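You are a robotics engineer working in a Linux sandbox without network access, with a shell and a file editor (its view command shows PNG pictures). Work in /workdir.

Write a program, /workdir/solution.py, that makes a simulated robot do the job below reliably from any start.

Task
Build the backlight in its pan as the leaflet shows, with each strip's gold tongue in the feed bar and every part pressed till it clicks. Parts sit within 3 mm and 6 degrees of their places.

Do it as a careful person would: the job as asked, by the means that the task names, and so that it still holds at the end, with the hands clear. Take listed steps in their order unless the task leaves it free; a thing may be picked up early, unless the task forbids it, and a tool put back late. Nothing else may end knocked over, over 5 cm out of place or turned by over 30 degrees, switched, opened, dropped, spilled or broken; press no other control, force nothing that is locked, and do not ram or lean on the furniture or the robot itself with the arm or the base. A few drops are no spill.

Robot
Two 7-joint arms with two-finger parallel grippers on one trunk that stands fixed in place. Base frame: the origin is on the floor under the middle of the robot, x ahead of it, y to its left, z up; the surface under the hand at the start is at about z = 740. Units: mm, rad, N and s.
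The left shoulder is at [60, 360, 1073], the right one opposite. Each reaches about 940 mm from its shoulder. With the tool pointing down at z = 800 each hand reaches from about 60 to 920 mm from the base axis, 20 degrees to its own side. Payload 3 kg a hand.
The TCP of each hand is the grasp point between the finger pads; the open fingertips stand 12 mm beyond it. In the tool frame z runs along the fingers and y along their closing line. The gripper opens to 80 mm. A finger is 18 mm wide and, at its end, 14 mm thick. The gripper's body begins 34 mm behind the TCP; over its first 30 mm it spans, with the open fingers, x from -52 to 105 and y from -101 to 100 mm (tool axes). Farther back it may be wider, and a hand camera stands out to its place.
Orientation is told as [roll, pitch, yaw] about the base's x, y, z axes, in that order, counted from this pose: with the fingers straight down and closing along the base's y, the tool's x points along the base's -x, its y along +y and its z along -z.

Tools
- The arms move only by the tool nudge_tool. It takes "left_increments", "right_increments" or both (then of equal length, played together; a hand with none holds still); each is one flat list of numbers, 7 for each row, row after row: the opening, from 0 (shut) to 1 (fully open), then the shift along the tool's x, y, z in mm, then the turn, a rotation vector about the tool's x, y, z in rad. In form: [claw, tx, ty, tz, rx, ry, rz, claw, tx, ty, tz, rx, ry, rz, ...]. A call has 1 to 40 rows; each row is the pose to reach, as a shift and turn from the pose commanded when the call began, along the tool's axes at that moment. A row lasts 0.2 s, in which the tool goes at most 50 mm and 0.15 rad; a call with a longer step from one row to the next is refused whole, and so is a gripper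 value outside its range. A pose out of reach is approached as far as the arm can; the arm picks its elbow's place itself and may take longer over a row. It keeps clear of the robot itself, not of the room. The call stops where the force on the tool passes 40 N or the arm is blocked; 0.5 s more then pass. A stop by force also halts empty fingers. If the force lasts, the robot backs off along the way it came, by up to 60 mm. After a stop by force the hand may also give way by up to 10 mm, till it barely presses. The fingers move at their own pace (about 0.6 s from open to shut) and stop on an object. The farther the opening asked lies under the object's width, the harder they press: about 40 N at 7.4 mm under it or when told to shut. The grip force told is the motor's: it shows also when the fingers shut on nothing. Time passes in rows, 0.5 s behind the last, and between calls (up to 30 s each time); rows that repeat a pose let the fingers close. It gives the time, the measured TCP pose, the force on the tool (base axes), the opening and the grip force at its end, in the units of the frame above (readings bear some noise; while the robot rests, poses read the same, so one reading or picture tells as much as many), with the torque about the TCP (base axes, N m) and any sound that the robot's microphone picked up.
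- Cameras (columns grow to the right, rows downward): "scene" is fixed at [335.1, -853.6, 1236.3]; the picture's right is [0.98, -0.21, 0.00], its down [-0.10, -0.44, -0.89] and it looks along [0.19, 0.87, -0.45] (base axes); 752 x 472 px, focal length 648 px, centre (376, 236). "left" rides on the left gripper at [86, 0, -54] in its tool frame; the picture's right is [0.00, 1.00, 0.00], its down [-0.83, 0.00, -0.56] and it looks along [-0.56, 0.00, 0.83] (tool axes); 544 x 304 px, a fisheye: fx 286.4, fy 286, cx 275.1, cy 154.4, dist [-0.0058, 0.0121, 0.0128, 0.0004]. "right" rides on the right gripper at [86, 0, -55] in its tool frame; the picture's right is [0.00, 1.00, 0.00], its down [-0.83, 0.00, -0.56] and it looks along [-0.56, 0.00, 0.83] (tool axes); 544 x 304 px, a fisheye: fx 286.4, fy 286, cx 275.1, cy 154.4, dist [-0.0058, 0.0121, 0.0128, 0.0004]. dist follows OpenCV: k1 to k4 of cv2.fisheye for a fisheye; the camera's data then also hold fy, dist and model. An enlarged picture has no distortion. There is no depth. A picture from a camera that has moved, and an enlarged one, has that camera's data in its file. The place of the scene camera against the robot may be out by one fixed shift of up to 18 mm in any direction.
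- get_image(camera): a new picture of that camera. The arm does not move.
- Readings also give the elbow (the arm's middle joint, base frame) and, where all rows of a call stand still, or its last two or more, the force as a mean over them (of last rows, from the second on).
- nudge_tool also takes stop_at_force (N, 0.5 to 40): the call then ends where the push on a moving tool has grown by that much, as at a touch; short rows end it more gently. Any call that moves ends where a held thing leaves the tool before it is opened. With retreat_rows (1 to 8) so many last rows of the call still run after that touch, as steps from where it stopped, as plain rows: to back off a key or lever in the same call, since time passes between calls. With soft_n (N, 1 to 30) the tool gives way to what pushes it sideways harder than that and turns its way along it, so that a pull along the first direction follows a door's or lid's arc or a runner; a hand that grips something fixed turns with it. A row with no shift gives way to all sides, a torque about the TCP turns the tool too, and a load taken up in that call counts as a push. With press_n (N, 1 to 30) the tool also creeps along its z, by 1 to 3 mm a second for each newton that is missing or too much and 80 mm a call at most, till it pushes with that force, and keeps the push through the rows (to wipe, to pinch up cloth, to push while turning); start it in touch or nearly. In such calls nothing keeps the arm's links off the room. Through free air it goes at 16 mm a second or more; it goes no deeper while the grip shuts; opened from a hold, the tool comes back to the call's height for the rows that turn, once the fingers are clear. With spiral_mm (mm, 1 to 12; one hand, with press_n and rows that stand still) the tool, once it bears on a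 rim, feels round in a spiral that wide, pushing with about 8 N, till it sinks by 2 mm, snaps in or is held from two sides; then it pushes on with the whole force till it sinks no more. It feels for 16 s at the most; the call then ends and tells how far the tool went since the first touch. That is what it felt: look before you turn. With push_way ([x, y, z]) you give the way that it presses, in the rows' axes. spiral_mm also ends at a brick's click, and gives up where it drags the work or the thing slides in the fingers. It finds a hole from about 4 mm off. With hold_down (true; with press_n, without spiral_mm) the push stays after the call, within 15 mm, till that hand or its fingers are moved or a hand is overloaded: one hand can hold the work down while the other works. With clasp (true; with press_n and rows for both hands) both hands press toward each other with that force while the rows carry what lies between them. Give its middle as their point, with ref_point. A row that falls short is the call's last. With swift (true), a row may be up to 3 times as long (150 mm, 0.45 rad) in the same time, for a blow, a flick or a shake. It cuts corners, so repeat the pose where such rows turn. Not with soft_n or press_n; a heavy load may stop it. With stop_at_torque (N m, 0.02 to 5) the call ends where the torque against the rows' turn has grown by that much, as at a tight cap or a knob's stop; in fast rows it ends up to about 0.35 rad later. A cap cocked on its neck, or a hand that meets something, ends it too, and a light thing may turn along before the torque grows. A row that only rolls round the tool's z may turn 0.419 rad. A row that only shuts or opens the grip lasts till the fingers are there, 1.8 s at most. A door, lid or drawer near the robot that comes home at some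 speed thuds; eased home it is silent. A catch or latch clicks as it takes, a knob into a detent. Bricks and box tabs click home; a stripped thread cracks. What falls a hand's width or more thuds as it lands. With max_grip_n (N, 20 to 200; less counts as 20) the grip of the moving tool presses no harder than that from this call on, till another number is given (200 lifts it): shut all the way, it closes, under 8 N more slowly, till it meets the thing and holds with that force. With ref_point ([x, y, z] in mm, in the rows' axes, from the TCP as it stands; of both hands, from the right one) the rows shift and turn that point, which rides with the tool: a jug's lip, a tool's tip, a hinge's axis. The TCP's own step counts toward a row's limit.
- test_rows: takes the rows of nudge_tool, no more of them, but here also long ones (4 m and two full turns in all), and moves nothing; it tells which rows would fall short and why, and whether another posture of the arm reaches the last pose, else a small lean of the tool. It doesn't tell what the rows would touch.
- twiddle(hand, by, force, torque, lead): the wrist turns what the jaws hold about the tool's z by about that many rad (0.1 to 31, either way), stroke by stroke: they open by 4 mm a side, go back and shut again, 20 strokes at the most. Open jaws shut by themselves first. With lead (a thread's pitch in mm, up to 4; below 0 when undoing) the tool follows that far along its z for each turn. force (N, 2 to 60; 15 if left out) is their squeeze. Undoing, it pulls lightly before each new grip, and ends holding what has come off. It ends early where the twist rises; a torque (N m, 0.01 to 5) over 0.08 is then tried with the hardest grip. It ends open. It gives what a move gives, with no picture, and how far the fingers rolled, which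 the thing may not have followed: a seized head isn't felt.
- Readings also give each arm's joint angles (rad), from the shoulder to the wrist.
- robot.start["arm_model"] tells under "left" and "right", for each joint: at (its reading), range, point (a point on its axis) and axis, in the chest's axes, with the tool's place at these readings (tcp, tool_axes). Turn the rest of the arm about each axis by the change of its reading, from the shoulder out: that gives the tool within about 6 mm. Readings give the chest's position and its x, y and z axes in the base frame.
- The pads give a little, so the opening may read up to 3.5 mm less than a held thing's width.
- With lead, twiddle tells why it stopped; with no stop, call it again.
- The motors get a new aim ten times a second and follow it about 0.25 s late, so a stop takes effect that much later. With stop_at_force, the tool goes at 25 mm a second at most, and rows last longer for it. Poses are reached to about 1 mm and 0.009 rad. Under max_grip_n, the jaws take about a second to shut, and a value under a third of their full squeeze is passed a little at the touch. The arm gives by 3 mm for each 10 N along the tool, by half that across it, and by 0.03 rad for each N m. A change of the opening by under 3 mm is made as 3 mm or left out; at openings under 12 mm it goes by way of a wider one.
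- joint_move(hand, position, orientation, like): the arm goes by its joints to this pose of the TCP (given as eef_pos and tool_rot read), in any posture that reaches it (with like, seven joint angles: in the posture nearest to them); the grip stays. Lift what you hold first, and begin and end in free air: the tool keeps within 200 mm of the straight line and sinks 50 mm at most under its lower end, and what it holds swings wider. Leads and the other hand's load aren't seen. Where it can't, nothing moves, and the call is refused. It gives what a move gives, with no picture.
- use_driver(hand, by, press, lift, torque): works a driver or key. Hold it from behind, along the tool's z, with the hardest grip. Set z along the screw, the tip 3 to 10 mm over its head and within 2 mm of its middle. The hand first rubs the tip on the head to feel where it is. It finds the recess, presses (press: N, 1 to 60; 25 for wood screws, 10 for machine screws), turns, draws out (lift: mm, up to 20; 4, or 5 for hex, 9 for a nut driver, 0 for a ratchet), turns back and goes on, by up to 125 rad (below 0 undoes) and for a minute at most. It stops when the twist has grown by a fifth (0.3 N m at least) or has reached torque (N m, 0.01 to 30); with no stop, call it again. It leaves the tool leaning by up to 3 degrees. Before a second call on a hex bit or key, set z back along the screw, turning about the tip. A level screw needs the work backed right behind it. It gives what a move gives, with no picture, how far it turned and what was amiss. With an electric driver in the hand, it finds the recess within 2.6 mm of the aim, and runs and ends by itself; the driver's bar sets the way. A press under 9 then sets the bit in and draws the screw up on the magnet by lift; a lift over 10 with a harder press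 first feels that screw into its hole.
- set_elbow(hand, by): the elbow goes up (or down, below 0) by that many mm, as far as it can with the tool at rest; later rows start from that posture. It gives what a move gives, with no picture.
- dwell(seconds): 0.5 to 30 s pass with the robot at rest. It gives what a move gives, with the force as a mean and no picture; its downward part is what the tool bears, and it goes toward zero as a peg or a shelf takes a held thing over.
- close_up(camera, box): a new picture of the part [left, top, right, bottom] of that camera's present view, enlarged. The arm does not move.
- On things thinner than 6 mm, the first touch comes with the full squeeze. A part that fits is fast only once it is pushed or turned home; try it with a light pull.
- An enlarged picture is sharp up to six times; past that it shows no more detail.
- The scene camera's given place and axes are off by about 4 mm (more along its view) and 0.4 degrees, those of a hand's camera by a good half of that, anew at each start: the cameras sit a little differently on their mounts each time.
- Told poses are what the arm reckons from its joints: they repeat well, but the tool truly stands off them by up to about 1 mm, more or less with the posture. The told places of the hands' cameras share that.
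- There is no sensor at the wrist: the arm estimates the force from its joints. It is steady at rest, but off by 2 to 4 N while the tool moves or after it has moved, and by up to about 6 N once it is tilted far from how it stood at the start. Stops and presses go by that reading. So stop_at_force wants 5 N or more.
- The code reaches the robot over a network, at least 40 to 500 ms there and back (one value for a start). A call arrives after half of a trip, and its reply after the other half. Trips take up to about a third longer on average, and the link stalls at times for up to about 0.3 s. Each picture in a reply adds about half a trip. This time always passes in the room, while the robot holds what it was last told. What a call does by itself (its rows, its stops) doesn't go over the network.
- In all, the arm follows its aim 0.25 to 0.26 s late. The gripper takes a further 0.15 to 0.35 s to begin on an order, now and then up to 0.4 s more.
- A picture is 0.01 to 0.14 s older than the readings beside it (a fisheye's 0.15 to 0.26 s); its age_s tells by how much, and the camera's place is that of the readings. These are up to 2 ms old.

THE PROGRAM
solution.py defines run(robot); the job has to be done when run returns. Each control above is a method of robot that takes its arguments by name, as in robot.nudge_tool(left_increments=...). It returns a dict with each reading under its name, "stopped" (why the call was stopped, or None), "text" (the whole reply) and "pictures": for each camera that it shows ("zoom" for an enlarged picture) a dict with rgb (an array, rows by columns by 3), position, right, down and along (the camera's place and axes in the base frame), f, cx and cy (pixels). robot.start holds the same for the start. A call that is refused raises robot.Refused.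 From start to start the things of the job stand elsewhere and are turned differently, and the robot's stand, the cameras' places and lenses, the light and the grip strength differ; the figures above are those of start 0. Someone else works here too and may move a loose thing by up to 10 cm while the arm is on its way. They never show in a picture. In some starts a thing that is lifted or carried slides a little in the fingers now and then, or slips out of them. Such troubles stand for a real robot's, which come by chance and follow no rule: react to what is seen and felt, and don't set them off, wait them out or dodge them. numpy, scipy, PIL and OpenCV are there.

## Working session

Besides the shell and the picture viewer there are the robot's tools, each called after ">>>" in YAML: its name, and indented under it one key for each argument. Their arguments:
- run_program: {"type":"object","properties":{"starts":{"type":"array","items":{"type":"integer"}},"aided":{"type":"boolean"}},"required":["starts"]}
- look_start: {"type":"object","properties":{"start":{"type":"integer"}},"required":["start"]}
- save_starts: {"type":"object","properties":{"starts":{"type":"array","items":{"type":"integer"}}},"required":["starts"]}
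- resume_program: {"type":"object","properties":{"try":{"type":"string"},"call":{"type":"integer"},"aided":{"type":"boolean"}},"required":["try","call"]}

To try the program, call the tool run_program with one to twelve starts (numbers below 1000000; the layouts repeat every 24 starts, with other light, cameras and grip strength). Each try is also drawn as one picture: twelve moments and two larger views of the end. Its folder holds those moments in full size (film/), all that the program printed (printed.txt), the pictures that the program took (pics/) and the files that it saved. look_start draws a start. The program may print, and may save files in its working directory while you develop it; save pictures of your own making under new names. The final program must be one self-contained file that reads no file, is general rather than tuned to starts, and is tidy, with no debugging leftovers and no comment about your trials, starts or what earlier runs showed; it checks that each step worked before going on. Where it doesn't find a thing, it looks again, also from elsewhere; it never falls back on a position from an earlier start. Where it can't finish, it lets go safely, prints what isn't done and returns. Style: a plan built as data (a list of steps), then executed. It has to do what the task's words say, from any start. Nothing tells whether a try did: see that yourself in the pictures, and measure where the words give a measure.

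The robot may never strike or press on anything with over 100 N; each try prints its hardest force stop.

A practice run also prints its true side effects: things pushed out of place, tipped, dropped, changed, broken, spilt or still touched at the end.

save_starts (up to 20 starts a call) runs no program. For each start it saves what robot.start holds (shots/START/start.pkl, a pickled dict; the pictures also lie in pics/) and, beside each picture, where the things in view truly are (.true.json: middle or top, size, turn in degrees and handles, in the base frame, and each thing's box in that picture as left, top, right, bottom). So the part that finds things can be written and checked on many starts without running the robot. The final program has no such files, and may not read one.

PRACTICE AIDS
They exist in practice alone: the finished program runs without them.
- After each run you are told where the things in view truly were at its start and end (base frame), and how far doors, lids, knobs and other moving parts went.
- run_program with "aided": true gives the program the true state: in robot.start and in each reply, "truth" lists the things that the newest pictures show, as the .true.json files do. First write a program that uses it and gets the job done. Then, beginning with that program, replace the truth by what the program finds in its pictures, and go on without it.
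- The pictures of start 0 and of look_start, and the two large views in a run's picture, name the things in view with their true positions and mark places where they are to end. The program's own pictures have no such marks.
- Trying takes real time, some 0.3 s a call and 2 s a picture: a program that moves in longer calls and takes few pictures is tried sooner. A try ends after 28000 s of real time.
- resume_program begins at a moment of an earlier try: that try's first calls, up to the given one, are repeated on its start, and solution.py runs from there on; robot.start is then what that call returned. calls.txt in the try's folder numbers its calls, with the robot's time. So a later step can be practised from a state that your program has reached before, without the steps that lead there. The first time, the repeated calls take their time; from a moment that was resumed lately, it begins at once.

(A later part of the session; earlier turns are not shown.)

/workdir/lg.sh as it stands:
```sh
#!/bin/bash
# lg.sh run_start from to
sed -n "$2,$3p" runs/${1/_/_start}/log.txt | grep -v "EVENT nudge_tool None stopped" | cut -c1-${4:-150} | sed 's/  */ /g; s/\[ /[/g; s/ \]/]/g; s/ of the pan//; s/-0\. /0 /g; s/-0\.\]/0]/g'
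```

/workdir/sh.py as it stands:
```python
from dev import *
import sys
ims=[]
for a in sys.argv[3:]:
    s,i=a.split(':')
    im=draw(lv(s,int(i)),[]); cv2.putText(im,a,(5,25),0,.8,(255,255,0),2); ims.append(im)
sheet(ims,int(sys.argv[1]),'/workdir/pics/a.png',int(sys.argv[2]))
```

```bash
cd /workdir && cat x_drop2.py; cat runs/030_start169/printed.txt | cut -c1-200 | head -20; cat src/a_geom.py src/b_models.py
```

```text
_bring = Job.bring; _k = [0]; _drops = []
def bring(self, *a):
    if not _drops:
        rng = np.random.default_rng(int(abs(self.arms[0].mount[0, 3] * 1000))); _drops.extend([rng, DROPS(rng)])
    _k[0] += 1
    if _k[0] not in _drops[1]: return _bring(self, *a)
    arm = self.carry.arm
    def move(*goals, **kw):
        del arm.move
        poses = arm.way(goals); r = max(int(_drops[0].uniform(.2, .8) * len(poses)), 1); poses = poses[:r + 3]
        rows = arm.rows(poses); v = rows[arm.side + '_increments']
        for i in range(r, len(poses)): v[7 * i] = .5
        arm.read(arm.robot.nudge_tool(**rows)); arm.aim = poses[-1]; arm.set_fingers(0)
        raise Trouble('TEST DROP at %s' % (inv(self.pan) @ poses[r])[:3, 3].round())
    arm.move = move
    _bring(self, *a)
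Job.bring = bring
def DROPS(rng): return [rng.choice([1, 1, 2]), rng.choice([4, 5]), rng.choice([7, 8])]
_achieve = Job.achieve
Job.achieve = lambda self, step: step in PLAN[:5] and _achieve(self, step)
light strip at (72, -2) of the pan: TEST DROP at [ 43. 102.  55.]
light strip at (-24, -2) of the pan: TEST DROP at [-23. 192.  55.]
light strip at (-24, -2) of the pan: the right arm was stopped in row 4 (right hand): the force on the tool passed its limit at 60 N (the readings are from after the stop); the commanded pose is now t
light strip at (-24, -2) of the pan: TEST DROP at [-24.  25.  55.]
light strip at (-24, -2) of the pan: the light strip does not go into its seat
light strip at (-24, -2) of the pan: the light strip does not go into its seat
light strip at (-24, -2) of the pan: the light strip does not go into its seat
Not done: light strip at (-24, -2) of the pan; light strip at (-72, -2) of the pan; support pin at (48, 75) of the pan; support pin at (48, -85) of the pan; support pin at (0, -5) of the pan; support 
seated 3 real 1634 cpu 97
"""Builds the backlight in its pan: feed bar, four light strips, five support pins, two end rails.

Each hand first calibrates its camera on its own finger pads and on the pan. Then, for each step
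of the plan, a part is found, gripped, measured in the fingers, set on its seat and pressed till
its click is heard. Poses are 4 x 4 matrices; units are mm, rad and N.
"""
import copy
import functools
import itertools
from dataclasses import dataclass, replace

import cv2
import numpy as np
from numpy.linalg import inv, norm
from scipy import ndimage
from scipy.linalg import block_diag
from scipy.spatial import cKDTree
from scipy.spatial.transform import Rotation

PI = np.pi


# ---------------------------------------------------------------- geometry

def frame(xyz=(0, 0, 0), yaw=0.0, pitch=0.0, roll=0.0):
    pose = np.eye(4)
    pose[:3, :3] = Rotation.from_euler("xyz", [roll, pitch, yaw]).as_matrix()
    pose[:3, 3] = xyz
    return pose


def facing(place, target):
    """The frame at a place whose z points at a target."""
    ray = target - place
    return frame(place, np.arctan2(ray[1], ray[0]), np.arccos(ray[2] / norm(ray)))


def twist(six):
    """The pose made of a shift and a rotation vector."""
    pose = np.eye(4)
    pose[:3, :3] = cv2.Rodrigues(np.array(six[3:], float))[0]
    pose[:3, 3] = six[:3]
    return pose


def turn_of(pose):
    return Rotation.from_matrix(pose[:3, :3]).as_rotvec()


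def angles(pose):
    """Yaw, pitch and roll of a pose."""
    return np.array([np.arctan2(pose[1, 0], pose[0, 0]), -np.arcsin(np.clip(pose[2, 0], -1, 1)),
                     np.arctan2(pose[2, 1], pose[2, 2])])


def apply(pose, points):
    return np.asarray(points, float) @ pose[:3, :3].T + pose[:3, 3]


def shifted(pose, by):
    pose = pose.copy()
    pose[:3, 3] += by
    return pose


def raised(pose, by):
    return shifted(pose, (0, 0, by))


def is_upright(pose):
    return pose[2, 2] > 0.95


def wrap(angle):
    return (angle + PI) % (2 * PI) - PI


def box(xs, ys, zs):
    """The corners of a box."""
    return np.array(list(itertools.product(xs, ys, zs)), float)


def lathe(profile, x=0.0, y=0.0):
    """Points of an upright round solid with the given (radius, height) profile."""
    turn = np.arange(24) * PI / 12
    return np.vstack([np.c_[x + r * np.cos(turn), y + r * np.sin(turn), np.full(24, z)] for r, z in profile])


def block(xs, ys, zs, step=2.5):
    """Points that fill a box."""
    return box(*(np.linspace(a, b, int(np.ceil((b - a) / step)) + 1) for a, b in (xs, ys, zs)))


# ---------------------------------------------------------------- what things look like

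def brighter(fall):
    return fall.mean(-1)


def darker(fall):
    return -fall.mean(-1)


def redder(fall):
    return fall[..., 0]


def paler(fall):
    return fall[..., ::2].mean(-1)


def yellower(fall):
    return fall[..., :2].mean(-1) - fall[..., 2]


def greener(fall):
    return fall[..., 1] - fall[..., 0]


def blacker(fall):
    return np.maximum(-1.5 * greener(fall), 0.5 * darker(fall))


def unlike(fall):
    return norm(fall, axis=-1) / np.sqrt(3)


@dataclass(eq=False)
class Patch:
    """Convex solids with one outline; `cue` rates a change of colour from its outside to its inside."""
    solids: list
    cue: callable
    spacing: float = 1.0
    only: callable = None
    on_hand: bool = False


# The hand's frame: origin at the TCP, z up along the fingers, y their closing line, the camera at -x.
FINGERTIP = 12.2
CAMERA_AT = np.array([-86.0, 0.0, 54.0])
PAD = [-8.8, 9.5, -9.6, 5.0]


def gripper_boxes(opening):
    """Boxes round the fingertips, fingers, body, rear box, camera, its bracket and the wrist."""
    gap = opening / 2
    return [((-9, 9), (gap, gap + 15), (-FINGERTIP, 7)), ((-9, 9), (-gap - 15, -gap), (-FINGERTIP, 7)),
            ((-11, 11), (gap, gap + 27), (7, 40)), ((-11, 11), (-gap - 27, -gap), (7, 40)),
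            ((-22, 22), (-102, 102), (34, 60)), ((-32, 32), (-104, 104), (60, 130)),
            ((30, 53), (-28, 28), (56, 115)), ((-112, -70), (-15, 15), (44, 90)),
            ((-85, -30), (-8, 8), (66, 115)), ((-55, 55), (-90, 90), (115, 280))]


def pad_shape(opening):
    """The outer and lower edges of the black pads, on the side that faces the camera."""
    gap = opening / 2
    faces = [box([PAD[0]], (side * gap, side * (gap + PAD[1])), (PAD[2], PAD[3])) for side in (1, -1)]
    return [Patch(faces, darker, 0.15, lambda p: (abs(p[:, 1]) > gap + 1) & (p[:, 2] < PAD[3] - 1), True)]


# The pan's frame: origin in the middle of its underside, y along its length toward the feed bar.
SOCKETS = np.array([(48, 75, 12), (48, -85, 12), (0, -5, 12), (-48, 75, 12), (-48, -85, 12)], float)
RIBS = (72, 24, -24, -72)


def socket_shape(sockets):
    return [Patch([lathe([(7.2, z)], x, y) for x, y, z in sockets], brighter),
            Patch([lathe([(3.95, z)], x, y) for x, y, z in sockets], darker, 0.6)]


RIM_SHAPE = [Patch([box((-97.8, 97.8), (s * 150.2, s * 152.8), [25.8]) for s in (1, -1)]
                   + [box((s * 95.2, s * 97.8), (-152.8, 152.8), [25.8]) for s in (1, -1)], brighter, 4)]


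def rib_shape(x):
    return [Patch([box((x - 4.65, x + 4.65), (-130.7, 99.7), [11.3])], brighter, 6)]


# The fixture in the pan's frame: a green mat with guides for the pan, rests for the long parts, cups that hold a pin
# upright, and the leaflets.
MAT_X, MAT_Y, MAT_THICKNESS = (-203, 151), (-310, 310), 12
TABLE_EDGE = -223
MAT_HEIGHT = 740 + MAT_THICKNESS
HOLDER_TOP = 10
HOLDERS = np.array([(-166, -35 - 46 * k, HOLDER_TOP) for k in range(5)], float)
FIXTURE_TOPS = np.vstack(
    [block((-98, 98), (y, y + 2.5), (26, 26), 4) for y in (-152.8, 150.3)]
    + [block((x, x + 2.5), (-153, 153), (26, 26), 4) for x in (-97.8, 95.3)]
    + [block((x - 4.7, x + 4.7), (-131, 100), (11.3, 11.3), 10) for x in RIBS]
    + [[(x, 68, 18.5), (x, -102, 18.5)] for x in RIBS]
    + [lathe([(7.3, z)], x, y)[::2] for x, y, z in (*SOCKETS, *HOLDERS)]
    + [block((x - 4, x + 4), ys, (12, 12), 8) for x in (72, -58) for ys in ((178, 300), (-210, -178))]
    + [block((-184, -148), (y - 4, y + 4), (12, 12), 8) for y in (75, 185)]
    + [block((-30, 30), (y, y), (8, 8), 8) for y in (163, -163)] + [block((-108, -108), (-60, 60), (8, 8), 8)]
    + [block((x, x), (-450, 450), (z, z), 6) for x, z in ((MAT_X[0], 0), (TABLE_EDGE, -MAT_THICKNESS))]
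    + [apply(frame((MAT_X[1], 0, 0), pitch=-0.944), block((0, 330), (-210, 530), (0, 0), 15))])


def in_pan(places):
    return (abs(places[..., :2]) < (98, 153)).all(-1)


def ground(places):
    """The height of the pan's floor, the mat, the table or the room's floor under places."""
    x, y = places[..., 0], places[..., 1]
    return np.select([in_pan(places), (x > MAT_X[0]) & (abs(y) < MAT_Y[1]), x > TABLE_EDGE],
                     [3, 0, -MAT_THICKNESS], -MAT_HEIGHT)


def within(u, v, us, vs):
    return (u >= us[0]) & (u <= us[1]) & (v >= vs[0]) & (v <= vs[1])


def paleness(rgb):
    return np.log(rgb.min(-1) + 15)


def greyness(rgb):
    """0 for the green of the mat, 1 for what has no green tint."""
    return np.clip(1 - (rgb[..., 1] - rgb[..., 0]) / (rgb[..., 1] + rgb[..., 0] + 10) / 0.16, 0, 1)


def blackness(rgb):
    return greyness(rgb) * np.clip((125 - rgb.max(-1)) / 65, 0, 1)


def greenness(rgb):
    return (rgb[..., 1] - rgb[..., 0]) / 50


def saturation(rgb):
    return np.ptp(rgb, axis=-1) / (rgb.max(-1) + 30)


@dataclass(eq=False)
class Kind:
    """A kind of part. Its frame has the origin under its middle, x along it and z up."""
    name: str
    solids: list
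    shape: list
    width: float
    grips: list
    press_at: tuple
    let_go_between: tuple  # heights above the seat between which its pegs, socket or wall guide it
    knobs: tuple = ()  # grips on a clip or a lens, which need no room beside the part
    turns: tuple = (0, PI)
    feature: callable = paleness
    pattern: callable = None
    face: Patch = None  # what shows only while it is the right way up
    back: "Kind" = None  # what it looks like when it is overturned

    def bulk(self):
        return np.vstack([block(*zip(solid.min(0), solid.max(0)), 6) if len(solid) == 8 else solid[::2]
                          for solid in self.solids])


def grips(offsets, heights, yaws=(0, PI)):
    return [frame(yaw=yaw) @ frame((x, 0, z)) for x, z, yaw in itertools.product(offsets, heights, yaws)]


def knob_grips(places):
    return [frame((x, y, 2.3 + FINGERTIP), yaw) for x in places for y in (0, 3, -3) for yaw in (PI / 2, -PI / 2)]


OVERTURN = frame((0, 0, 1.6), roll=PI)  # lays the plate of a bar or a strip on its back

CLIPS, BAR_HOLES = (-72, -24, 24, 72), (-48, 48)
BAR_PLATE = box((-88, 88), (-9, 9), (0, 1.6))
BAR_CLIPS = [box((x + a, x + b), (-8.1, 8.1), (1.6, top)) for x in CLIPS
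             for a, b, top in ((-9.5, 9.5, 2.6), (-9.5, -7.4, 9.4), (7.4, 9.5, 9.4))]
BAR = Kind(
    "feed bar", [BAR_PLATE, *BAR_CLIPS],
    [Patch(BAR_CLIPS, brighter, 2), Patch([lathe([(2.55, 1.4)], x) for x in BAR_HOLES], unlike, 0.7)],
    width=18, grips=grips((0, 24, -24, 48, -48, 72, -72), (7.2, 10.2, 11.7)), knobs=knob_grips(CLIPS),
    press_at=(0, 0, 1.6), let_go_between=(4.2, 5.9),
    pattern=lambda u, v: within(u, v, (-96, 96), (-11, 11)) * np.where((abs(u % 48 - 24) < 10) & (abs(v) < 9), 1, -1),
    face=Patch(BAR_CLIPS, redder, 1, lambda p: abs(p[:, 1]) < 7))
BAR.back = replace(
    BAR, shape=[Patch([BAR_PLATE], greener, 3), BAR.shape[1]], feature=greenness,
    pattern=lambda u, v: 2 * within(u, v, (-88, 88), (-9, 9)) - 1 * within(u, v, (-100, 100), (-16, 16)))

LEDS, STRIP_HOLES = (95, 40.5, -14, -68.5, -123), (70, -100)
STRIP_PLATE, TONGUE = box((-134, 116), (-8, 8), (0, 1.6)), box((115, 134), (-6, 6), (0, 1.6))
LED_DISCS = Patch([lathe([(2.2, 7.6)], x) for x in LEDS], yellower, 0.7)
STRIP = Kind(
    "light strip", [STRIP_PLATE, TONGUE, *(lathe([(7.5, 1.6), (7.5, 5), (5, 7.6)], x) for x in LEDS)],
    [Patch([STRIP_PLATE], brighter, 6), Patch([lathe([(2.45, 0.9)], x) for x in STRIP_HOLES], darker, 0.7),
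     LED_DISCS, Patch([STRIP_PLATE, TONGUE], redder, 1.5, lambda p: (p[:, 0] > 115.9) | (p[:, 0] < -133.9))],
    width=16, grips=grips(np.arange(-108, 109, 13.5), (5.2, 9.2, 11.7)), knobs=knob_grips(LEDS[:4]),
    press_at=(14, 0, 1.6), let_go_between=(2.8, 5.2), turns=(0,), face=LED_DISCS,
    pattern=lambda u, v: 2 * within(u, v, (-134, 116), (-8, 8)) - 1 * within(u, v, (-146, 128), (-14, 14)))
STRIP.back = replace(STRIP, shape=[patch for patch in STRIP.shape if patch is not LED_DISCS])

RAIL_BODY = box((-94.5, 94.5), (-6.85, 6.85), (0, 12))
RAIL = Kind(
    "end rail", [RAIL_BODY],
    [Patch([RAIL_BODY], blacker, 3, lambda p: abs(p[:, 0]) < 94),
     Patch([RAIL_BODY], blacker, 0.7, lambda p: abs(p[:, 0]) > 94)],
    width=13.7, grips=grips((-12, -40, -70), (14, 19)), press_at=(0, 0, 12), let_go_between=(-3, 2.5),
    feature=blackness,
    pattern=lambda u, v: 2 * within(u, v, (-95, 95), (-8, 8)) - 1 * within(u, v, (-110, 110), (-15, 15)))

ROUND = tuple(np.arange(24) * PI / 12)
STEM = 7
PIN_SOLIDS = [lathe([(1.3, 0), (2.5, 2), (2.5, STEM)]), lathe([(6.5, STEM), (6.5, 16.5), (3, 18.5)]),
              lathe([(3, 18.5), (1.3, 22)])]
PIN_MIDDLE = frame((0, 0, 11.7))
PIN_RESTS = ((PI / 2, 6.5), (2.34, 8.2))  # tilt and height of the middle of a pin on its side or on its cone
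PIN = Kind("support pin", PIN_SOLIDS, [Patch(PIN_SOLIDS, paler, 0.6)], width=13,
           grips=grips((0, 4, -4), (21.3,), ROUND), press_at=(0, 0, 22), let_go_between=(0, 2.6), turns=ROUND)

HOLDER_SHAPE = [Patch([lathe([(7.5, -HOLDER_TOP), (7.5, -0.5), (7, 0)])], lambda fall: -greener(fall)),
                Patch([lathe([(3.9, 0)])], darker, 0.6)]


@dataclass(eq=False)
class Part:
    kind: Kind
    pose: np.ndarray
    inspected: bool = False

    @property
    def bulk(self):
        return apply(self.pose, self.kind.bulk)

    @property
    def fallen(self):
        return self.kind is PIN and not is_upright(self.pose)

    @property
    def cant(self):
        """By how much a long part is rolled off its underside, unless that is little."""
        roll = angles(self.pose)[2]
        return roll if abs(roll) > 0.2 and self.kind is not PIN else 0

    @property
    def overturned(self):
        return self.kind.back is not None and self.pose[2, 2] < 0
```

```bash
cd /workdir && grep -c PRINT runs/030_start*/log.txt | tr '\n' ' '; echo; grep -h PRINT runs/030_start*/log.txt | grep -v "TEST DROP" | grep -v "Not done" | cut -c1-170; grep -n PRINT runs/030_start172/log.txt | cut -c1-120; grep -h "gripped" runs/030_start*/log.txt | awk '{print $4}' | sort -n | uniq -c | tr '\n' ';'
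```

```text
runs/030_start165/log.txt:4 runs/030_start168/log.txt:4 runs/030_start169/log.txt:8 runs/030_start170/log.txt:4 runs/030_start171/log.txt:3 runs/030_start172/log.txt:5 runs/030_start175/log.txt:3 runs/030_start176/log.txt:3 runs/030_start177/log.txt:4 runs/030_start179/log.txt:3 runs/030_start180/log.txt:4 runs/030_start183/log.txt:4 
[v48 c201] PRINT light strip at (-24, -2) of the pan: the right arm was stopped in row 4 (right hand): the force on the tool passed its limit at 60 N (the readings are fr
[v79 c369] PRINT light strip at (-24, -2) of the pan: the light strip does not go into its seat
[v99 c493] PRINT light strip at (-24, -2) of the pan: the light strip does not go into its seat
[v119 c623] PRINT light strip at (-24, -2) of the pan: the light strip does not go into its seat
[v57 c266] PRINT light strip at (-24, -2) of the pan: the light strip does not go into its seat
15:[v20 c56] PRINT feed bar at (0, 126) of the pan: TEST DROP at [-24. 127.  55.]
52:[v37 c176] PRINT light strip at (-24, -2) of the pan: TEST DROP at [-23. 121.  55.]
88:[v57 c266] PRINT light strip at (-24, -2) of the pan: the light strip does not go into its seat
97:[v68 c308] PRINT light strip at (-24, -2) of the pan: TEST DROP at [15. 27. 63.]
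120:[v82 c377] PRINT Not done: support pin at (48, 75) of the pan; support pin at (48, -85) of the pan; support pin at (
      1 14.1;      5 14.6;     13 14.7;     44 14.8;      7 14.9;      6 15.0;      1 15.1;      1 16.6;      3 16.8;      4 16.9;      4 17.0;      1 17.1;      6 17.2;      1 18.3;
```

```bash
cd /workdir && cat src/c_view.py src/d_find.py
```

```text
# ---------------------------------------------------------------- pictures and outline fitting

class View:
    """An enlarged picture of a hand's camera, with the hand's pose at the time."""

    def __init__(self, picture, hand_pose, mount, opening, gain):
        self.rgb = picture["rgb"].astype(np.float32) * np.float32(gain)
        self.f = picture["f"]
        self.centre = np.array([picture["cx"], picture["cy"]]) - 0.5
        self.hand_pose, self.opening = hand_pose, opening
        self.camera = hand_pose @ mount
        self.clear = np.zeros(self.rgb.shape[:2], np.uint8)
        self.clear[3:-3, 3:-3] = 1
        self.hide(hand_pose, [box(*b) for b in gripper_boxes(opening)[:6]])

    def pixels(self, local):
        """Pixels of points given in the camera's frame."""
        return self.centre + self.f * local[..., :2] / np.maximum(local[..., 2:], 1.0)

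    def project(self, points):
        return self.pixels(apply(inv(self.camera), points))

    def hide(self, pose, solids):
        """Marks what these convex solids cover as not to be seen."""
        for solid in solids:
            grown = solid + np.sign(solid - solid.mean(0))
            hull = cv2.convexHull(np.clip(self.project(apply(pose, grown)), -3e4, 3e4).astype(np.int32))
            cv2.fillConvexPoly(self.clear, hull, 0)

    def shows(self, pixels):
        column = np.clip(np.rint(pixels[..., 0]), 0, self.clear.shape[1] - 1).astype(int)
        row = np.clip(np.rint(pixels[..., 1]), 0, self.clear.shape[0] - 1).astype(int)
        return self.clear[row, column] > 0

    def colours(self, pixels):
        return cv2.remap(self.rgb, pixels.astype(np.float32), None, cv2.INTER_LINEAR,
                         borderMode=cv2.BORDER_REPLICATE)

    def chart(self, grid):
        """The colours at a grid of points, and which of the points are in sight."""
        pixels = self.project(grid)
        return self.colours(pixels), self.shows(pixels)


def outline(view, to_camera, patch):
    """Points on the visible outline of a patch, with their outward normals in the picture."""
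    hulls = []
    for solid in patch.solids:
        local = apply(to_camera, solid)
        if local[:, 2].min() < 2:
            continue
        pixels = view.pixels(local)
        order = cv2.convexHull(pixels.astype(np.float32), returnPoints=False)[:, 0]
        order = np.r_[order, order[0]]
        sides = np.diff(pixels[order], axis=0)
        normals = sides[:, ::-1] * (1, -1) / (norm(sides, axis=1, keepdims=True) + 1e-9)
        hulls.append((solid[order], normals, (normals * pixels[order[:-1]]).sum(1)))
    points, outward = [np.zeros((0, 3))], [np.zeros((0, 2))]
    for corners, normals, _ in hulls:
        way = np.r_[0, np.cumsum(norm(np.diff(corners, axis=0), axis=1))]
        at = np.arange(patch.spacing / 2, way[-1], patch.spacing)
        points.append(np.column_stack([np.interp(at, way, c) for c in corners.T]))
        outward.append(normals[np.searchsorted(way, at) - 1])
    points, outward = np.vstack(points), np.vstack(outward)
    pixels = view.pixels(apply(to_camera, points))
    keep = (view.shows(pixels) | patch.on_hand) & (patch.only(points) if patch.only else True)
    for _, normals, offsets in hulls:
        keep &= ((pixels + 0.3 * outward) @ normals.T - offsets).max(1) > 0
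    return points[keep], outward[keep]


class Edges:
    """The edges that a picture has within `reach` mm of the outline of a shape."""

    def __init__(self, view, to_camera, shape, reach):
        lines = [outline(view, to_camera, patch) for patch in shape]
        self.view, self.cuts = view, np.cumsum([len(points) for points, _ in lines])[:-1]
        self.points, self.normals = (np.vstack(column) for column in zip(*lines))
        local = apply(to_camera, self.points)
        scale = view.f / local[:, 2]
        self.noise = np.hypot(0.3, 0.08 * scale)
        self.found, self.weight = view.pixels(local), np.zeros(len(local))
        if not len(local):
            return
        ticks = np.arange(-24, 25)
        step = np.maximum(reach * scale / 20, 0.4)
        colours = view.colours(self.found[:, None] + (step[:, None] * ticks)[..., None] * self.normals[:, None])
        fall = -ndimage.gaussian_filter1d(colours, 1.5, axis=1, order=1)
        contrast = np.vstack([patch.cue(part) for patch, part in zip(shape, np.split(fall, self.cuts))])
        span = np.maximum(reach * scale, 1.6) / step
        inner = contrast[:, 1:-1]
        peaks = (inner >= contrast[:, :-2]) & (inner > contrast[:, 2:]) & (abs(ticks[1:-1]) <= span[:, None])
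        merit = np.where(peaks, inner * (1 - 0.5 * (ticks[1:-1] / span[:, None]) ** 2), 0)
        rows, best = np.arange(len(local)), merit.argmax(1) + 1
        before, peak, after = (contrast[rows, best + k] for k in (-1, 0, 1))
        between = np.clip(0.5 * (after - before) / np.maximum(2 * peak - before - after, 1e-6), -0.5, 0.5)
        self.found = self.found + (step * (ticks[best] + between))[:, None] * self.normals
        strength = peak / (colours[rows, best].mean(1) + 25)
        self.weight = np.clip(strength / 0.012 - 0.5, 0, 1) * (merit.max(1) > 0)

    def misses(self, to_camera):
        """How far the outline lies from the edges, in units of their noise."""
        return ((self.view.pixels(apply(to_camera, self.points)) - self.found) * self.normals).sum(1) / self.noise

    def hits(self, to_camera):
        """For each patch, which points of its outline have an edge on them."""
        return np.split((self.weight > 0.3) & (abs(self.misses(to_camera)) < 3), self.cuts)


SWELL = 0.5  # pixels by which blur and glare make a patch look larger or smaller


def adjust(sightings, spread, reaches):
    """Finds the small parameters that lay outlines on edges.

    `sightings(x)` lists (view, pose in the camera's frame, shape); `spread` is how large each
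    parameter is expected to be. Gives the parameters and the share of the outlines that lies on edges.
    """
    spread = np.array(spread, float)
    x = np.zeros(len(spread))
    for reach in reaches:
        edges = [Edges(*sighting, reach) for sighting in sightings(x * spread)]
        weight = np.hstack([e.weight for e in edges])

        def misses(at):
            return np.hstack([e.misses(s[1]) for e, s in zip(edges, sightings(at * spread))])

        miss = misses(x)
        slope = np.column_stack([(misses(x + 1e-3 * unit) - miss) / 1e-3 for unit in np.eye(len(x))])
        swell = block_diag(*(part[:, None] for e in edges for part in np.split(SWELL / e.noise, e.cuts)))
        slope, start = np.hstack([slope, swell]), np.r_[x, np.zeros(swell.shape[1])]
        change = np.zeros(len(start))
        for tolerance in np.geomspace(max(6 * reach, 2), max(reach, 1.5), 8):
            trust = 0.1 * weight / (1 + ((miss + slope @ change) / tolerance) ** 2) ** 2
            weighted = slope.T * trust
            change = -np.linalg.solve(weighted @ slope + np.eye(len(start)), weighted @ miss + start)
        x = x + change[:len(x)]
    tally = {}
    for edge, (_, pose, shape) in zip(edges, sightings(x * spread)):
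        for patch, hits in zip(shape, edge.hits(pose)):
            tally.setdefault(patch, []).extend(hits)
    return x * spread, np.mean([np.mean(hits) for hits in tally.values() if len(hits) >= 10] or [0])


def fit(shape, pose, views, spread, reaches=(3, 2, 1, 0.6), about=None):
    """Refines the pose of a shape; gives it with the share of its outline that lies on edges.

    `spread` holds the expected shifts and turns, in the frame `about` or else in the shape's own.
    """
    about = pose if about is None else about
    starts, rest = [inv(view.camera) @ about for view in views], inv(about) @ pose
    x, share = adjust(lambda x: [(v, s @ twist(x) @ rest, shape) for v, s in zip(views, starts)], spread, reaches)
    return about @ twist(x) @ rest, share


# ---------------------------------------------------------------- finding things

def level(pose, xs, ys, z, step):
    """A grid of points at one height of a frame."""
    x, y = np.meshgrid(np.arange(*xs, step), np.arange(*ys, step), indexing="ij")
    return apply(pose, np.dstack([x, y, np.full(x.shape, z)]))


def chart(views, grid, feature):
    """A feature of colour over a grid; near and steep views count most."""
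    total, weights = 0, 0
    for view in views:
        colours, seen = view.chart(grid)
        rays = view.camera[:3, 3] - grid
        weight = seen * (100 * rays[..., 2] / (rays ** 2).sum(-1)) ** 2 * rays[..., 2] ** 4 / (rays ** 2).sum(-1) ** 2
        total, weights = total + weight * feature(colours), weights + weight
    values = total / np.maximum(weights, 1e-12)
    return np.where(weights > 0, values, np.median(values[weights > 0]) if weights.any() else 0).astype(np.float32)


@functools.cache
def kernel(pattern, turn, step):
    half = int(230 / step)
    x, y = np.mgrid[-half:half + 1, -half:half + 1] * step
    marks = pattern(x * np.cos(turn) + y * np.sin(turn), y * np.cos(turn) - x * np.sin(turn))
    spare = half - abs(np.argwhere(marks) - half).max(0)
    marks = marks[spare[0]:len(marks) - spare[0], spare[1]:len(marks) - spare[1]]
    return np.float32((marks > 0) / (marks > 0).sum() - (marks < 0) / (marks < 0).sum())


def spot(view, grid, feature, pattern, turns, least, count=1):
    """Poses on a grid at which a pattern, positive inside and negative round about, best matches a view."""
    values = chart([view], grid, feature)
    along = grid[1, 0] - grid[0, 0]
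    scores = np.array([cv2.filter2D(values, -1, kernel(pattern, turn, round(norm(along), 2)),
                                    borderType=cv2.BORDER_REPLICATE) for turn in turns])
    poses = []
    while len(poses) < count and scores.max() > least:
        turn, *cell = np.unravel_index(scores.argmax(), scores.shape)
        poses.append(frame(grid[tuple(cell)], np.arctan2(along[1], along[0]) + turns[turn]))
        in_line = (abs(apply(inv(poses[-1]), grid)) < (150, 14, 1)).all(-1)
        scores[(abs(np.sin(turns - turns[turn])) < 0.25)[:, None, None] & in_line] = least
    return poses


def best_views(views, points, count=2):
    """The views that show most of the points, from near and from above."""
    def merit(view):
        ray = view.camera[:3, 3] - points.mean(0)
        return view.shows(view.project(points)).mean() ** 3 * ray[2] ** 2 / norm(ray) ** 3

    ranked = sorted(views, key=merit, reverse=True)
    return [view for view in ranked[:count] if merit(view) >= 0.4 * merit(ranked[0])]


def find_pan(view):
    """The rough pose of the pan: a grey oblong with green mat all round it."""
    def pattern(u, v):
        return 1 * within(u, v, (-98, 98), (-153, 153)) + within(u, v, (-110, 110), (-165, 165)) \
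            - within(u, v, (-135, 135), (-183, 183))

    grid = level(np.eye(4), (250, 950), (-500, 500), MAT_HEIGHT + 13, 4)
    poses = spot(view, grid, greyness, pattern, np.linspace(-0.5, 0.5, 21), 0.45)
    return next((raised(pose, -13) for pose in poses), None)


def find_sockets(view, pan):
    """The pose of the pan from its five sockets, near a rough pose."""
    def pattern(u, v):
        radius = np.min([np.hypot(u - x, v - y) for x, y, _ in SOCKETS], 0)
        return 1 * ((radius > 4) & (radius < 7)) - (radius < 2.8)

    grid = level(pan, (-100, 100), (-130, 130), 12, 0.7)
    poses = spot(view, grid, paleness, pattern, np.linspace(-0.12, 0.12, 21), 0.25)
    return next((raised(pose, -12) for pose in poses), None)


def calibration(views, mount, pan):
    """The camera's pose on the hand and the pan's pose that agree with the pads and sockets as seen."""
    fingers = copy.copy(views[0])
    fingers.rgb = np.max([view.rgb for view in views], 0)
    pads, sockets = pad_shape(fingers.opening), socket_shape(SOCKETS)
    x, _ = adjust(lambda x: [(fingers, inv(mount @ frame(x)), pads)], (3, 3, 3), (6, 4, 2, 1))
    mount = mount @ frame(x)
    views[1].camera = views[1].hand_pose @ mount
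    pan = find_sockets(views[1], pan)
    if pan is None:
        return None

    def sightings(x):
        to_camera = inv(mount @ twist(x[:6]))
        return [(view, to_camera @ inv(view.hand_pose) @ pan @ twist(x[6:]), sockets) for view in views] \
            + [(fingers, to_camera, pads)]

    x, share = adjust(sightings, (2, 2, 2, 0.002, 0.002, 0.002, 3, 3, 3, 0, 0, 0.02), (2.5, 2, 1, 0.6, 0.6))
    LOG("calibrated", x, share, (pan @ twist(x[6:]))[:3, 3])
    return (mount @ twist(x[:6]), pan @ twist(x[6:])) if share > 0.5 else None


def best_first(results):
    return sorted(results, key=lambda result: -result[1])


def best_fit(fits, enough=0.8):
    """The first of the fits that is good enough, or else the best."""
    tried = []
    for pose, share in fits:
        if share > enough:
            return pose, share
        tried.append((pose, share))
    return best_first(tried)[0]


def apart(parts, taken):
    """Those of the parts, taken in turn, that are not just further sightings of another."""
    kept = []
    for part in parts:
        gaps = [cKDTree(other.bulk[:, :2]).query(part.bulk[:, :2])[0] for other in taken + kept
                if part.kind in (other.kind, PIN)]
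        if all(np.median(gap) > 5 for gap in gaps):
            kept.append(part)
    return kept


def sight_long_parts(kind, pan, views, known):
    """Yields poses of bars, strips or rails with their shares, first near the known poses and then anywhere."""
    def in_one_view(view, guess):
        sight = facing(guess[:3, 3], view.camera[:3, 3])
        pose, _ = fit(kind.shape, guess, [view], (5, 5, 12, 0.015, 0.015, 0.015), (10, 7, 5, 3), sight)
        return fit(kind.shape, pose, [view], (3, 3, 4, 0.06, 0.08, 0.02), (4, 2.5, 1))

    def in_all_views(pose):
        chosen = best_views(views, apply(pose, kind.bulk), 3)
        pose, share = fit(kind.shape, pose, chosen, (2, 2, 3, 0.08, 0.03, 0.01), (3, 2, 1.5, 0.8))
        if pose[2, 3] > pan[2, 3] + 2.5:
            return pose, share
        return fit(kind.shape, frame((*pose[:2, 3], pan[2, 3]), angles(pose)[0]), chosen, (2, 2, 0, 0, 0, 0.01))

    for pose, share in map(in_all_views, known):
        yield pose, share + 0.08
    top, middle = kind.shape[0].solids[0][:, 2].max(), kind.solids[0][:, 0].mean()
    starts = [frame((middle + x, 0, -top), yaw, roll=roll) @ frame((-middle, 0, 0))
              for roll in (0, 0.55, -0.55) for x in (0, 15, -15) for yaw in ((0,) if PI in kind.turns else (0, PI))]
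    guesses = [(rank, view, guess) for view in views for rank, guess in enumerate(
        spot(view, mat_level(pan, 16, 2), kind.feature, kind.pattern, np.arange(60) * PI / 60, 0.2, 5))]
    for _, view, guess in sorted(guesses, key=lambda entry: entry[0]):
        place = apply(inv(pan), guess[:3, 3])
        if MAT_X[0] < place[0] < MAT_X[1] - 20 and view.shows(view.project(apply(guess, kind.bulk))).mean() > 0.5:
            pose, share = best_fit(in_one_view(view, guess @ start) for start in starts)
            if share > 0.45:
                yield in_all_views(pose)


def find_long_parts(kind, count, pan, views, known, taken):
    """Up to `count` parts of a kind, either way up, the best match first; clear ones are masked out of the views."""
    def shows_face(pose):
        if kind.face is None:
            return chart(views, level(pose, (-80, 80), (-3, 4), 9, 3), kind.feature).mean() > 0.5
        chosen = best_views(views, apply(pose, kind.bulk), 3)
        return fit([kind.face], pose, chosen, (1, 1, 1, 0, 0, 0), (1.5, 0.8))[1] > 0.5

    def sightings():
        for pose, share in sight_long_parts(kind, pan, views, known):
            yield pose, share * shows_face(pose)
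        for pose, share in sight_long_parts(kind.back, pan, views, []) if kind.back else ():
            yield pose @ OVERTURN, 0.9 * share * (not shows_face(pose))

    found = []
    for pose, share in sightings() if count else ():
        local = inv(pan) @ pose
        highest = 33 if in_pan(apply(local, kind.bulk)).any() else 23 if abs(local[1, 3]) < MAT_Y[1] - 7 else 2
        if share < 0.55 or local[2, 3] > highest:
            continue
        found.append((pose, share))
        if share > 0.82:
            for view in views:
                view.hide(pose, kind.solids)
            if sum(share > 0.82 for _, share in found) == count:
                break
    DEBUG(kind.name, pan, found)
    return apart([Part(kind, pose) for pose, _ in best_first(found)], taken)[:count]


def mat_level(pan, height, step):
    return level(pan, (TABLE_EDGE - 20, MAT_X[1] + 90), (MAT_Y[0] - 30, MAT_Y[1] + 30), height, step)


def blobs(views, grid, feature, least, count):
    """Places of a 1.5 mm grid where a spot of a pin's size stands out, with how much it does."""
    values = chart(views, grid, feature)
    smooth = ndimage.gaussian_filter(values, 1)
    around = [ndimage.shift(smooth, (9.5 * np.cos(a), 9.5 * np.sin(a)), order=0, mode="nearest") for a in ROUND[::2]]
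    scores = ndimage.gaussian_filter(values, 2.2) - np.sort(around, 0)[-2]
    summits = (scores == ndimage.maximum_filter(scores, 11)) & (scores > least)
    return best_first(zip(grid[summits], scores[summits]))[:count]


def find_pins(pan, views):
    """Likely places of pins, the likeliest first; each is taken to stand until it is seen from near."""
    found = [blob for height in (12, 5, 6 - MAT_THICKNESS)
             for blob in blobs(views, mat_level(pan, height, 1.5)[:-60], paleness, 0.1, 25)]
    DEBUG("pin", pan, [(frame(p), s) for p, s in found])
    return [Part(PIN, frame(place) @ inv(PIN_MIDDLE)) for place, _ in best_first(found)]


def read_pin(pan, place, views):
    """How a pin stands or lies, from near views of which the first looks straight down on it."""
    def trial(middle, tilt, spread):
        guess = middle @ frame(pitch=tilt) @ inv(PIN_MIDDLE)
        pose, _ = fit(PIN.shape, guess, views, spread, (5, 4, 3, 2, 1), middle)
        return pose, np.mean([fit(PIN.shape, pose, [view], (1, 1, 1, 0, 0, 0), (1, 0.6))[1] for view in views])

    near = blobs(views[:1], level(frame(place), (-24, 24), (-24, 24), 0, 1.5), paleness, 0.05, 3)
    if not near:
        return None
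    place = apply(inv(pan), min(near, key=lambda blob: norm(blob[0] - place) - 30 * blob[1])[0])
    floor = pan @ frame((*place[:2], ground(place)))
    fits = [trial(raised(floor, height) @ PIN_MIDDLE, 0, (3, 3, 1, 0, 0, 0)) for height in (0, HOLDER_TOP - STEM)]
    if best_first(fits)[0][1] < 0.85:
        fits += [trial(floor @ frame((0, 0, height), yaw), tilt, (3, 3, 0, 0, 0, 0.3))
                 for tilt, height in PIN_RESTS for yaw in ROUND[::2]]
    if best_first(fits)[0][1] < 0.75:
        fits += [trial(floor @ frame((0, 0, height), yaw), tilt, (3, 3, 4, 0, 0.2, 0.3))
                 for tilt in (1.2, 2) for height in (9, 16) for yaw in ROUND[::3]]
    DEBUG("read_pin", pan, fits)
    pose, share = best_first(fits)[0]
    x, y, z = pose[:3, 2]
    LOG("  pin", apply(inv(pan), (pose @ PIN_MIDDLE)[:3, 3]), pose[:3, 2], share)
    if share < 0.66:
        return None
    return frame(pose[:3, 3]) if is_upright(pose) else frame(pose[:3, 3], np.arctan2(y, x), np.arccos(z))


def find_clutter(pan, views):
    """Points that fill the coloured things beside the mat: slim ones count as tall, wide ones as low."""
    grid = level(pan, (TABLE_EDGE, 200), (-440, 440), 5 - MAT_THICKNESS, 6)
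    beside = abs(apply(inv(pan), grid)[..., 1]) > MAT_Y[1] + 6
    charts = [view.chart(grid) for view in views]
    coloured = np.all([(saturation(colours) > 0.2) | ~seen for colours, seen in charts], 0)
    labels, count = ndimage.label(coloured & beside & np.any([seen for _, seen in charts], 0))
    feet = [grid[labels == label] for label in range(1, count + 1)]
    return np.vstack([np.zeros((0, 3))] + [foot + (0, 0, z) for foot in feet if len(foot) > 2
                                           for z in (np.arange(15, 110, 15) if len(foot) < 90 else (35,))])


def finger_gain(view):
    """The colour balance that makes the white fingers and black pads of the open hand grey."""
    colours, _ = view.chart(apply(view.hand_pose, np.stack(
        [block((-9, -9), sorted((s * 42, s * 52)), (-8, 4), 1) for s in (1, -1)])))
    return colours.mean() / colours.mean((0, 1))
```

```bash
cd /workdir && ./lg.sh 030_172 52 72 170; python sh.py 3 500 030_172:44 030_172:48 030_172:49 
```

```text
[v37 c176] PRINT light strip at (-24, -2): TEST DROP at [-23. 121. 55.]
[v42 c187] parked left [0.46 -1.07 -0.77 2.76 -0.68 1.36 0.19]
[v47 c197] pan [0.37 -0.01 0. 0. 0. -1.9] 0.72
[v47 c197] survey rail(1,-242,0) rail(1,-288,0) trip(3,-194,12) pin(-120,-106,0) pin(-124,-68,0) pin(-123,152,0) pin(-117,-270,0) pin(-164,-144,0)
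[v47 c197] light strip at (-24, -2)
[v47 c197] option 3.66 right [-27. 5.2] [-23.68 -194.16 17.61 0 0] [-24. -29. 16.7 1.57 0]
[v48 c200] pre [0. -0.16 0.12 0.26 0.15 0.27] 0.9
[v48 c206] at [-0.34 0.54 0.41 -0.74 5.29 2.13]
[v48 c207] gripped 14.9 [0 0.54 0.2 0. 0. 0.]
[v49 c210] hold [-0.66 -0.01 -0.05 0.01 -49.75 -2.52] 0.96
[v49 c210] pan [-0.19 -0.12 0.44 0. 0. -2.51] 0.63
[v49 c215] down 6.58 [-0.05 -0.2 6.59 0.78 1.96 -1.98] 3
[v50 c217] hold [-0.39 0.07 0.7 -1.14 -66.58 -2.18] 0.97
[v50 c217] pan [0.16 -0.31 0.23 0. 0. -0.74] 0.61
[v50 c222] down 7.23 [-0.44 -0.57 7.13 4.15 -4.61 1.58] 3
[v51 c224] hold [-0.26 0.04 0.48 -1.3 -36.91 5.71] 0.96
[v51 c224] pan [0 0.3 0.46 0. 0. -0.64] 0.64
[v51 c229] down 6.78 [-1.43 -0.13 6.77 7.69 -6.52 0.97] 3
[v52 c231] hold [-0.15 -0.09 0.4 -0.09 -10.44 4.88] 0.92
[v52 c231] pan [0.16 -0.19 0.41 0. 0. 0.79] 0.64
[v52 c236] down 10.19 [0.47 0.06 10.11 -2.47 -4.97 -5.83] 3
```

View /workdir/pics/a.png

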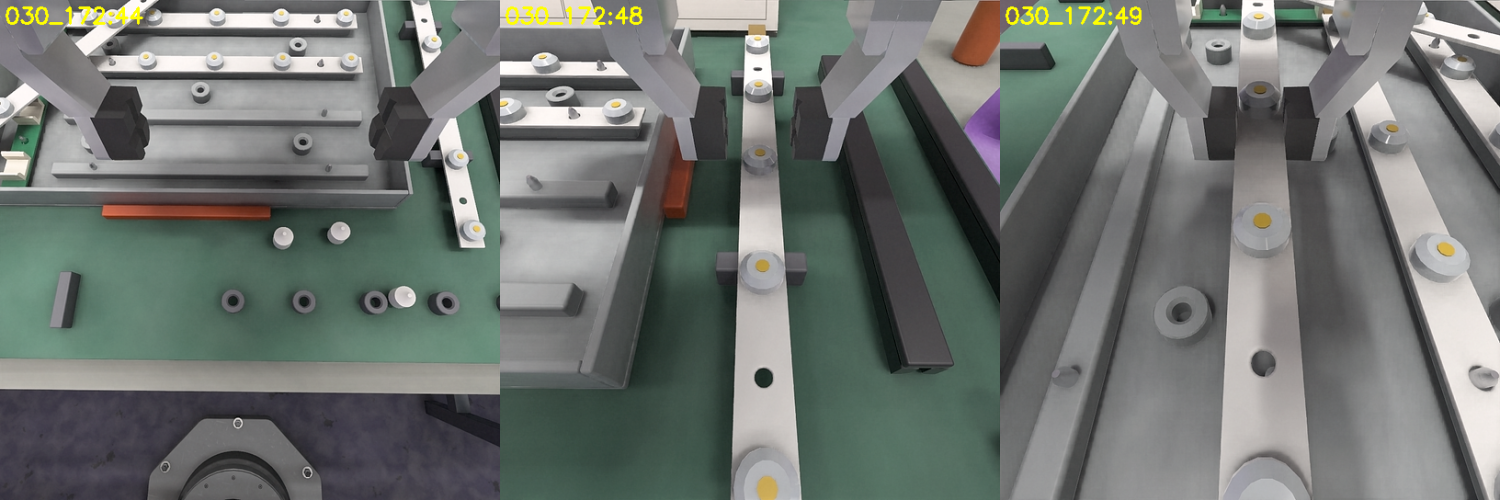

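```bash
cd /workdir && cat t17.py t10.py dev.py | head -90; python sh.py 3 500 030_172:38 030_172:39 030_172:40 030_172:41 030_172:42 030_172:46
```

```text
from t10 import *
import re
def surveys(r): return [int(m[1]) for l in open(rd(r)+'/log.txt') if (m:=re.match(r'\[v(\d+) c\d+\] survey',l))]
import dev; dev.LOG=lambda *a:None
SHOW[0]=0
_f=dev.fit
def f(shape,*a,**k):
    r=_f(shape,*a,**k)
    if shape==[BAR.face]: print("%.2f"%r[1],end=" ")
    return r
dev.fit=f
for r in sys.argv[1:]:
  for e in surveys(r)[:2][-1:]:
    t=time.time(); j=mk(r,range(e-9,e+1),2*(r=='018_99'))
    print(r,e,round(time.time()-t),*[p.kind.name[-3:]+'(%.0f,%.0f,%.1f%s)'%(*(inv(j.pan)@p.pose)[:3,3],'O'*int(p.overturned)) for p in j.loose if p.kind in(BAR,STRIP)])
from dev import *
import sys
class Fake:
    class Refused(Exception): pass
    def __init__(s,n): s.start=pickle.load(open(f'shots/{n}/start.pkl','rb'))
    def test_rows(s,**k): return {'text':'every row is in reach'}
def mk(r,ids=range(10,20),done=0):
    j=Job(Fake(int(r.split('_')[1])%24),PLAN); V=[lv(r,i) for i in ids]; j.pan=V[0].pan; j.done=PLAN[:done]
    it=iter(V); j.view_from=lambda *a: next(it); j.travel=lambda *a,**k:None
    for a in j.arms: a.untangle=lambda:None
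    j.survey(); return j
if __name__=='__main__':
  for r in sys.argv[1:]:
    j=mk(r)
    for st in PLAN:
        t=time.time(); P=j.parts(PIN) if st.kind is PIN else j.next_parts(st.kind)
        if st is PLAN[9]:
            for xyz,h,tilt in (((-144.8,-28.5,6.5),.4,PI/2),((-215.5,-225.8,-5.5),2.14,PI/2),((-219.6,-134,-5.5),3.12,PI/2),((-185,-199,8.2),1,2.34),((4,-76,9.5),3.1,PI/2),((50,-67,11),-1.57,2.34),((-104.6,-100,6.5),1.57,PI/2),((-175,240,6.5),0.2,PI/2)):
                P[0].pose=j.pan@frame(xyz,h,tilt)@inv(PIN_MIDDLE); j.pick_up=j.set_down=j.let_go=lambda *a:None; j.lay_down=lambda:print('   relay',end=' ')
                t=time.time(); j.stand_up(P); print(round(time.time()-t,1))
            j.loose.remove(P[0]); continue
        c=j.choose(P,functools.partial(seats_for,st.kind,j.pan@st.seat)); c.part.pose=c.goal; j.loose.remove(c.part); j.done.append(st)
        if time.time()-t>1.5: print(time.time()-t)
import glob,pickle,time
exec(''.join(open(f).read() for f in sorted(glob.glob('/workdir/src/[a-y]_*.py'))))
from vis import load,sheet
np.set_printoptions(precision=2,suppress=True,linewidth=200)
def told(p): T=np.eye(4); T[:3]=np.column_stack([p['right'],p['down'],p['along'],p['position']]); return T
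def readpose(r,h): return frame(r[h+'_eef_pos'],*r[h+'_tool_rot'][::-1])
def tmount(s,h):
    d=pickle.load(open(f'/workdir/shots/{s}/start.pkl','rb')); return inv(readpose(d,h))@told(d['pictures'][h])
def mkview(p,h,tm,mount=None): return View(p,readpose(p['read'],h),tm if mount is None else mount,p['read'][h+'_gripper_width'],1)
def draw(view,items,k=1,crop=False):
    im=cv2.resize(np.clip(255*(view.rgb/255)**.8,0,255).astype(np.uint8),None,fx=k,fy=k,interpolation=cv2.INTER_CUBIC); U=[]
    for pose,shape in items:
        T=inv(view.camera)@pose; e=Edges(view,T,shape,.6); ok=(e.weight>.3)&(abs(e.misses(T))<3)
        for u,o in zip(view.pixels(apply(T,e.points)),ok):
            u=(u+.5)*k-.5; U.append(u); cv2.circle(im,tuple(np.rint(u).astype(int)),1 if k>1 else 0,(0,255,255) if o else (255,0,0),-1)
    if crop and U:
        a=np.maximum(np.min(U,0)-25,0).astype(int); b=(np.max(U,0)+25).astype(int); im=im[a[1]:b[1],a[0]:b[0]]
    return im[::-1,::-1].copy()

NOM=np.array([[0,0.827,0.5622,-85.62],[1,0,0,0],[0,0.5622,-0.827,54.16],[0,0,0,1]])
def six(E): return np.r_[E[:3,3],Rotation.from_matrix(E[:3,:3]).as_rotvec()*1e3]
def LOG(*a): print(*[np.round(x, 2) if isinstance(x, (float, np.floating, np.ndarray, list)) else x for x in a])
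SHOW=[0]
def DEBUG(name,pan,found):
    if SHOW[0]: print(name,(lambda t:' '.join(t.split()).replace('[ ','['))(' | '.join(f"{(inv(pan)@p)[:3,3].round().astype(int)} {np.degrees(angles(p)).round().astype(int)} {s:.2f}" for p,s in sorted(found,key=lambda r:-r[1])[:SHOW[0]])))
def rd(n): return glob.glob(f'/workdir/runs/{n}*' if '_' not in n else f'/workdir/runs/{n.replace("_","_start")}')[0]
def lv(run,i):
    d=pickle.load(open(f'{rd(run)}/v{i:03d}.pkl','rb')); d['rgb']=cv2.imdecode(d['png'],1)
    v=View(d,d['hand'],d['mount'],d['opening'],d['gain']); v.pan=d['pan']; v.side=d['side']; return v
def show(run,ids,cols=4,size=450):
    ims=[]
    for i in ids:
        im=draw(lv(run,i),[]); cv2.putText(im,str(i),(5,25),0,.8,(255,255,0),2); ims.append(im)
    sheet(ims,cols,'/workdir/pics/a.png',size)
```

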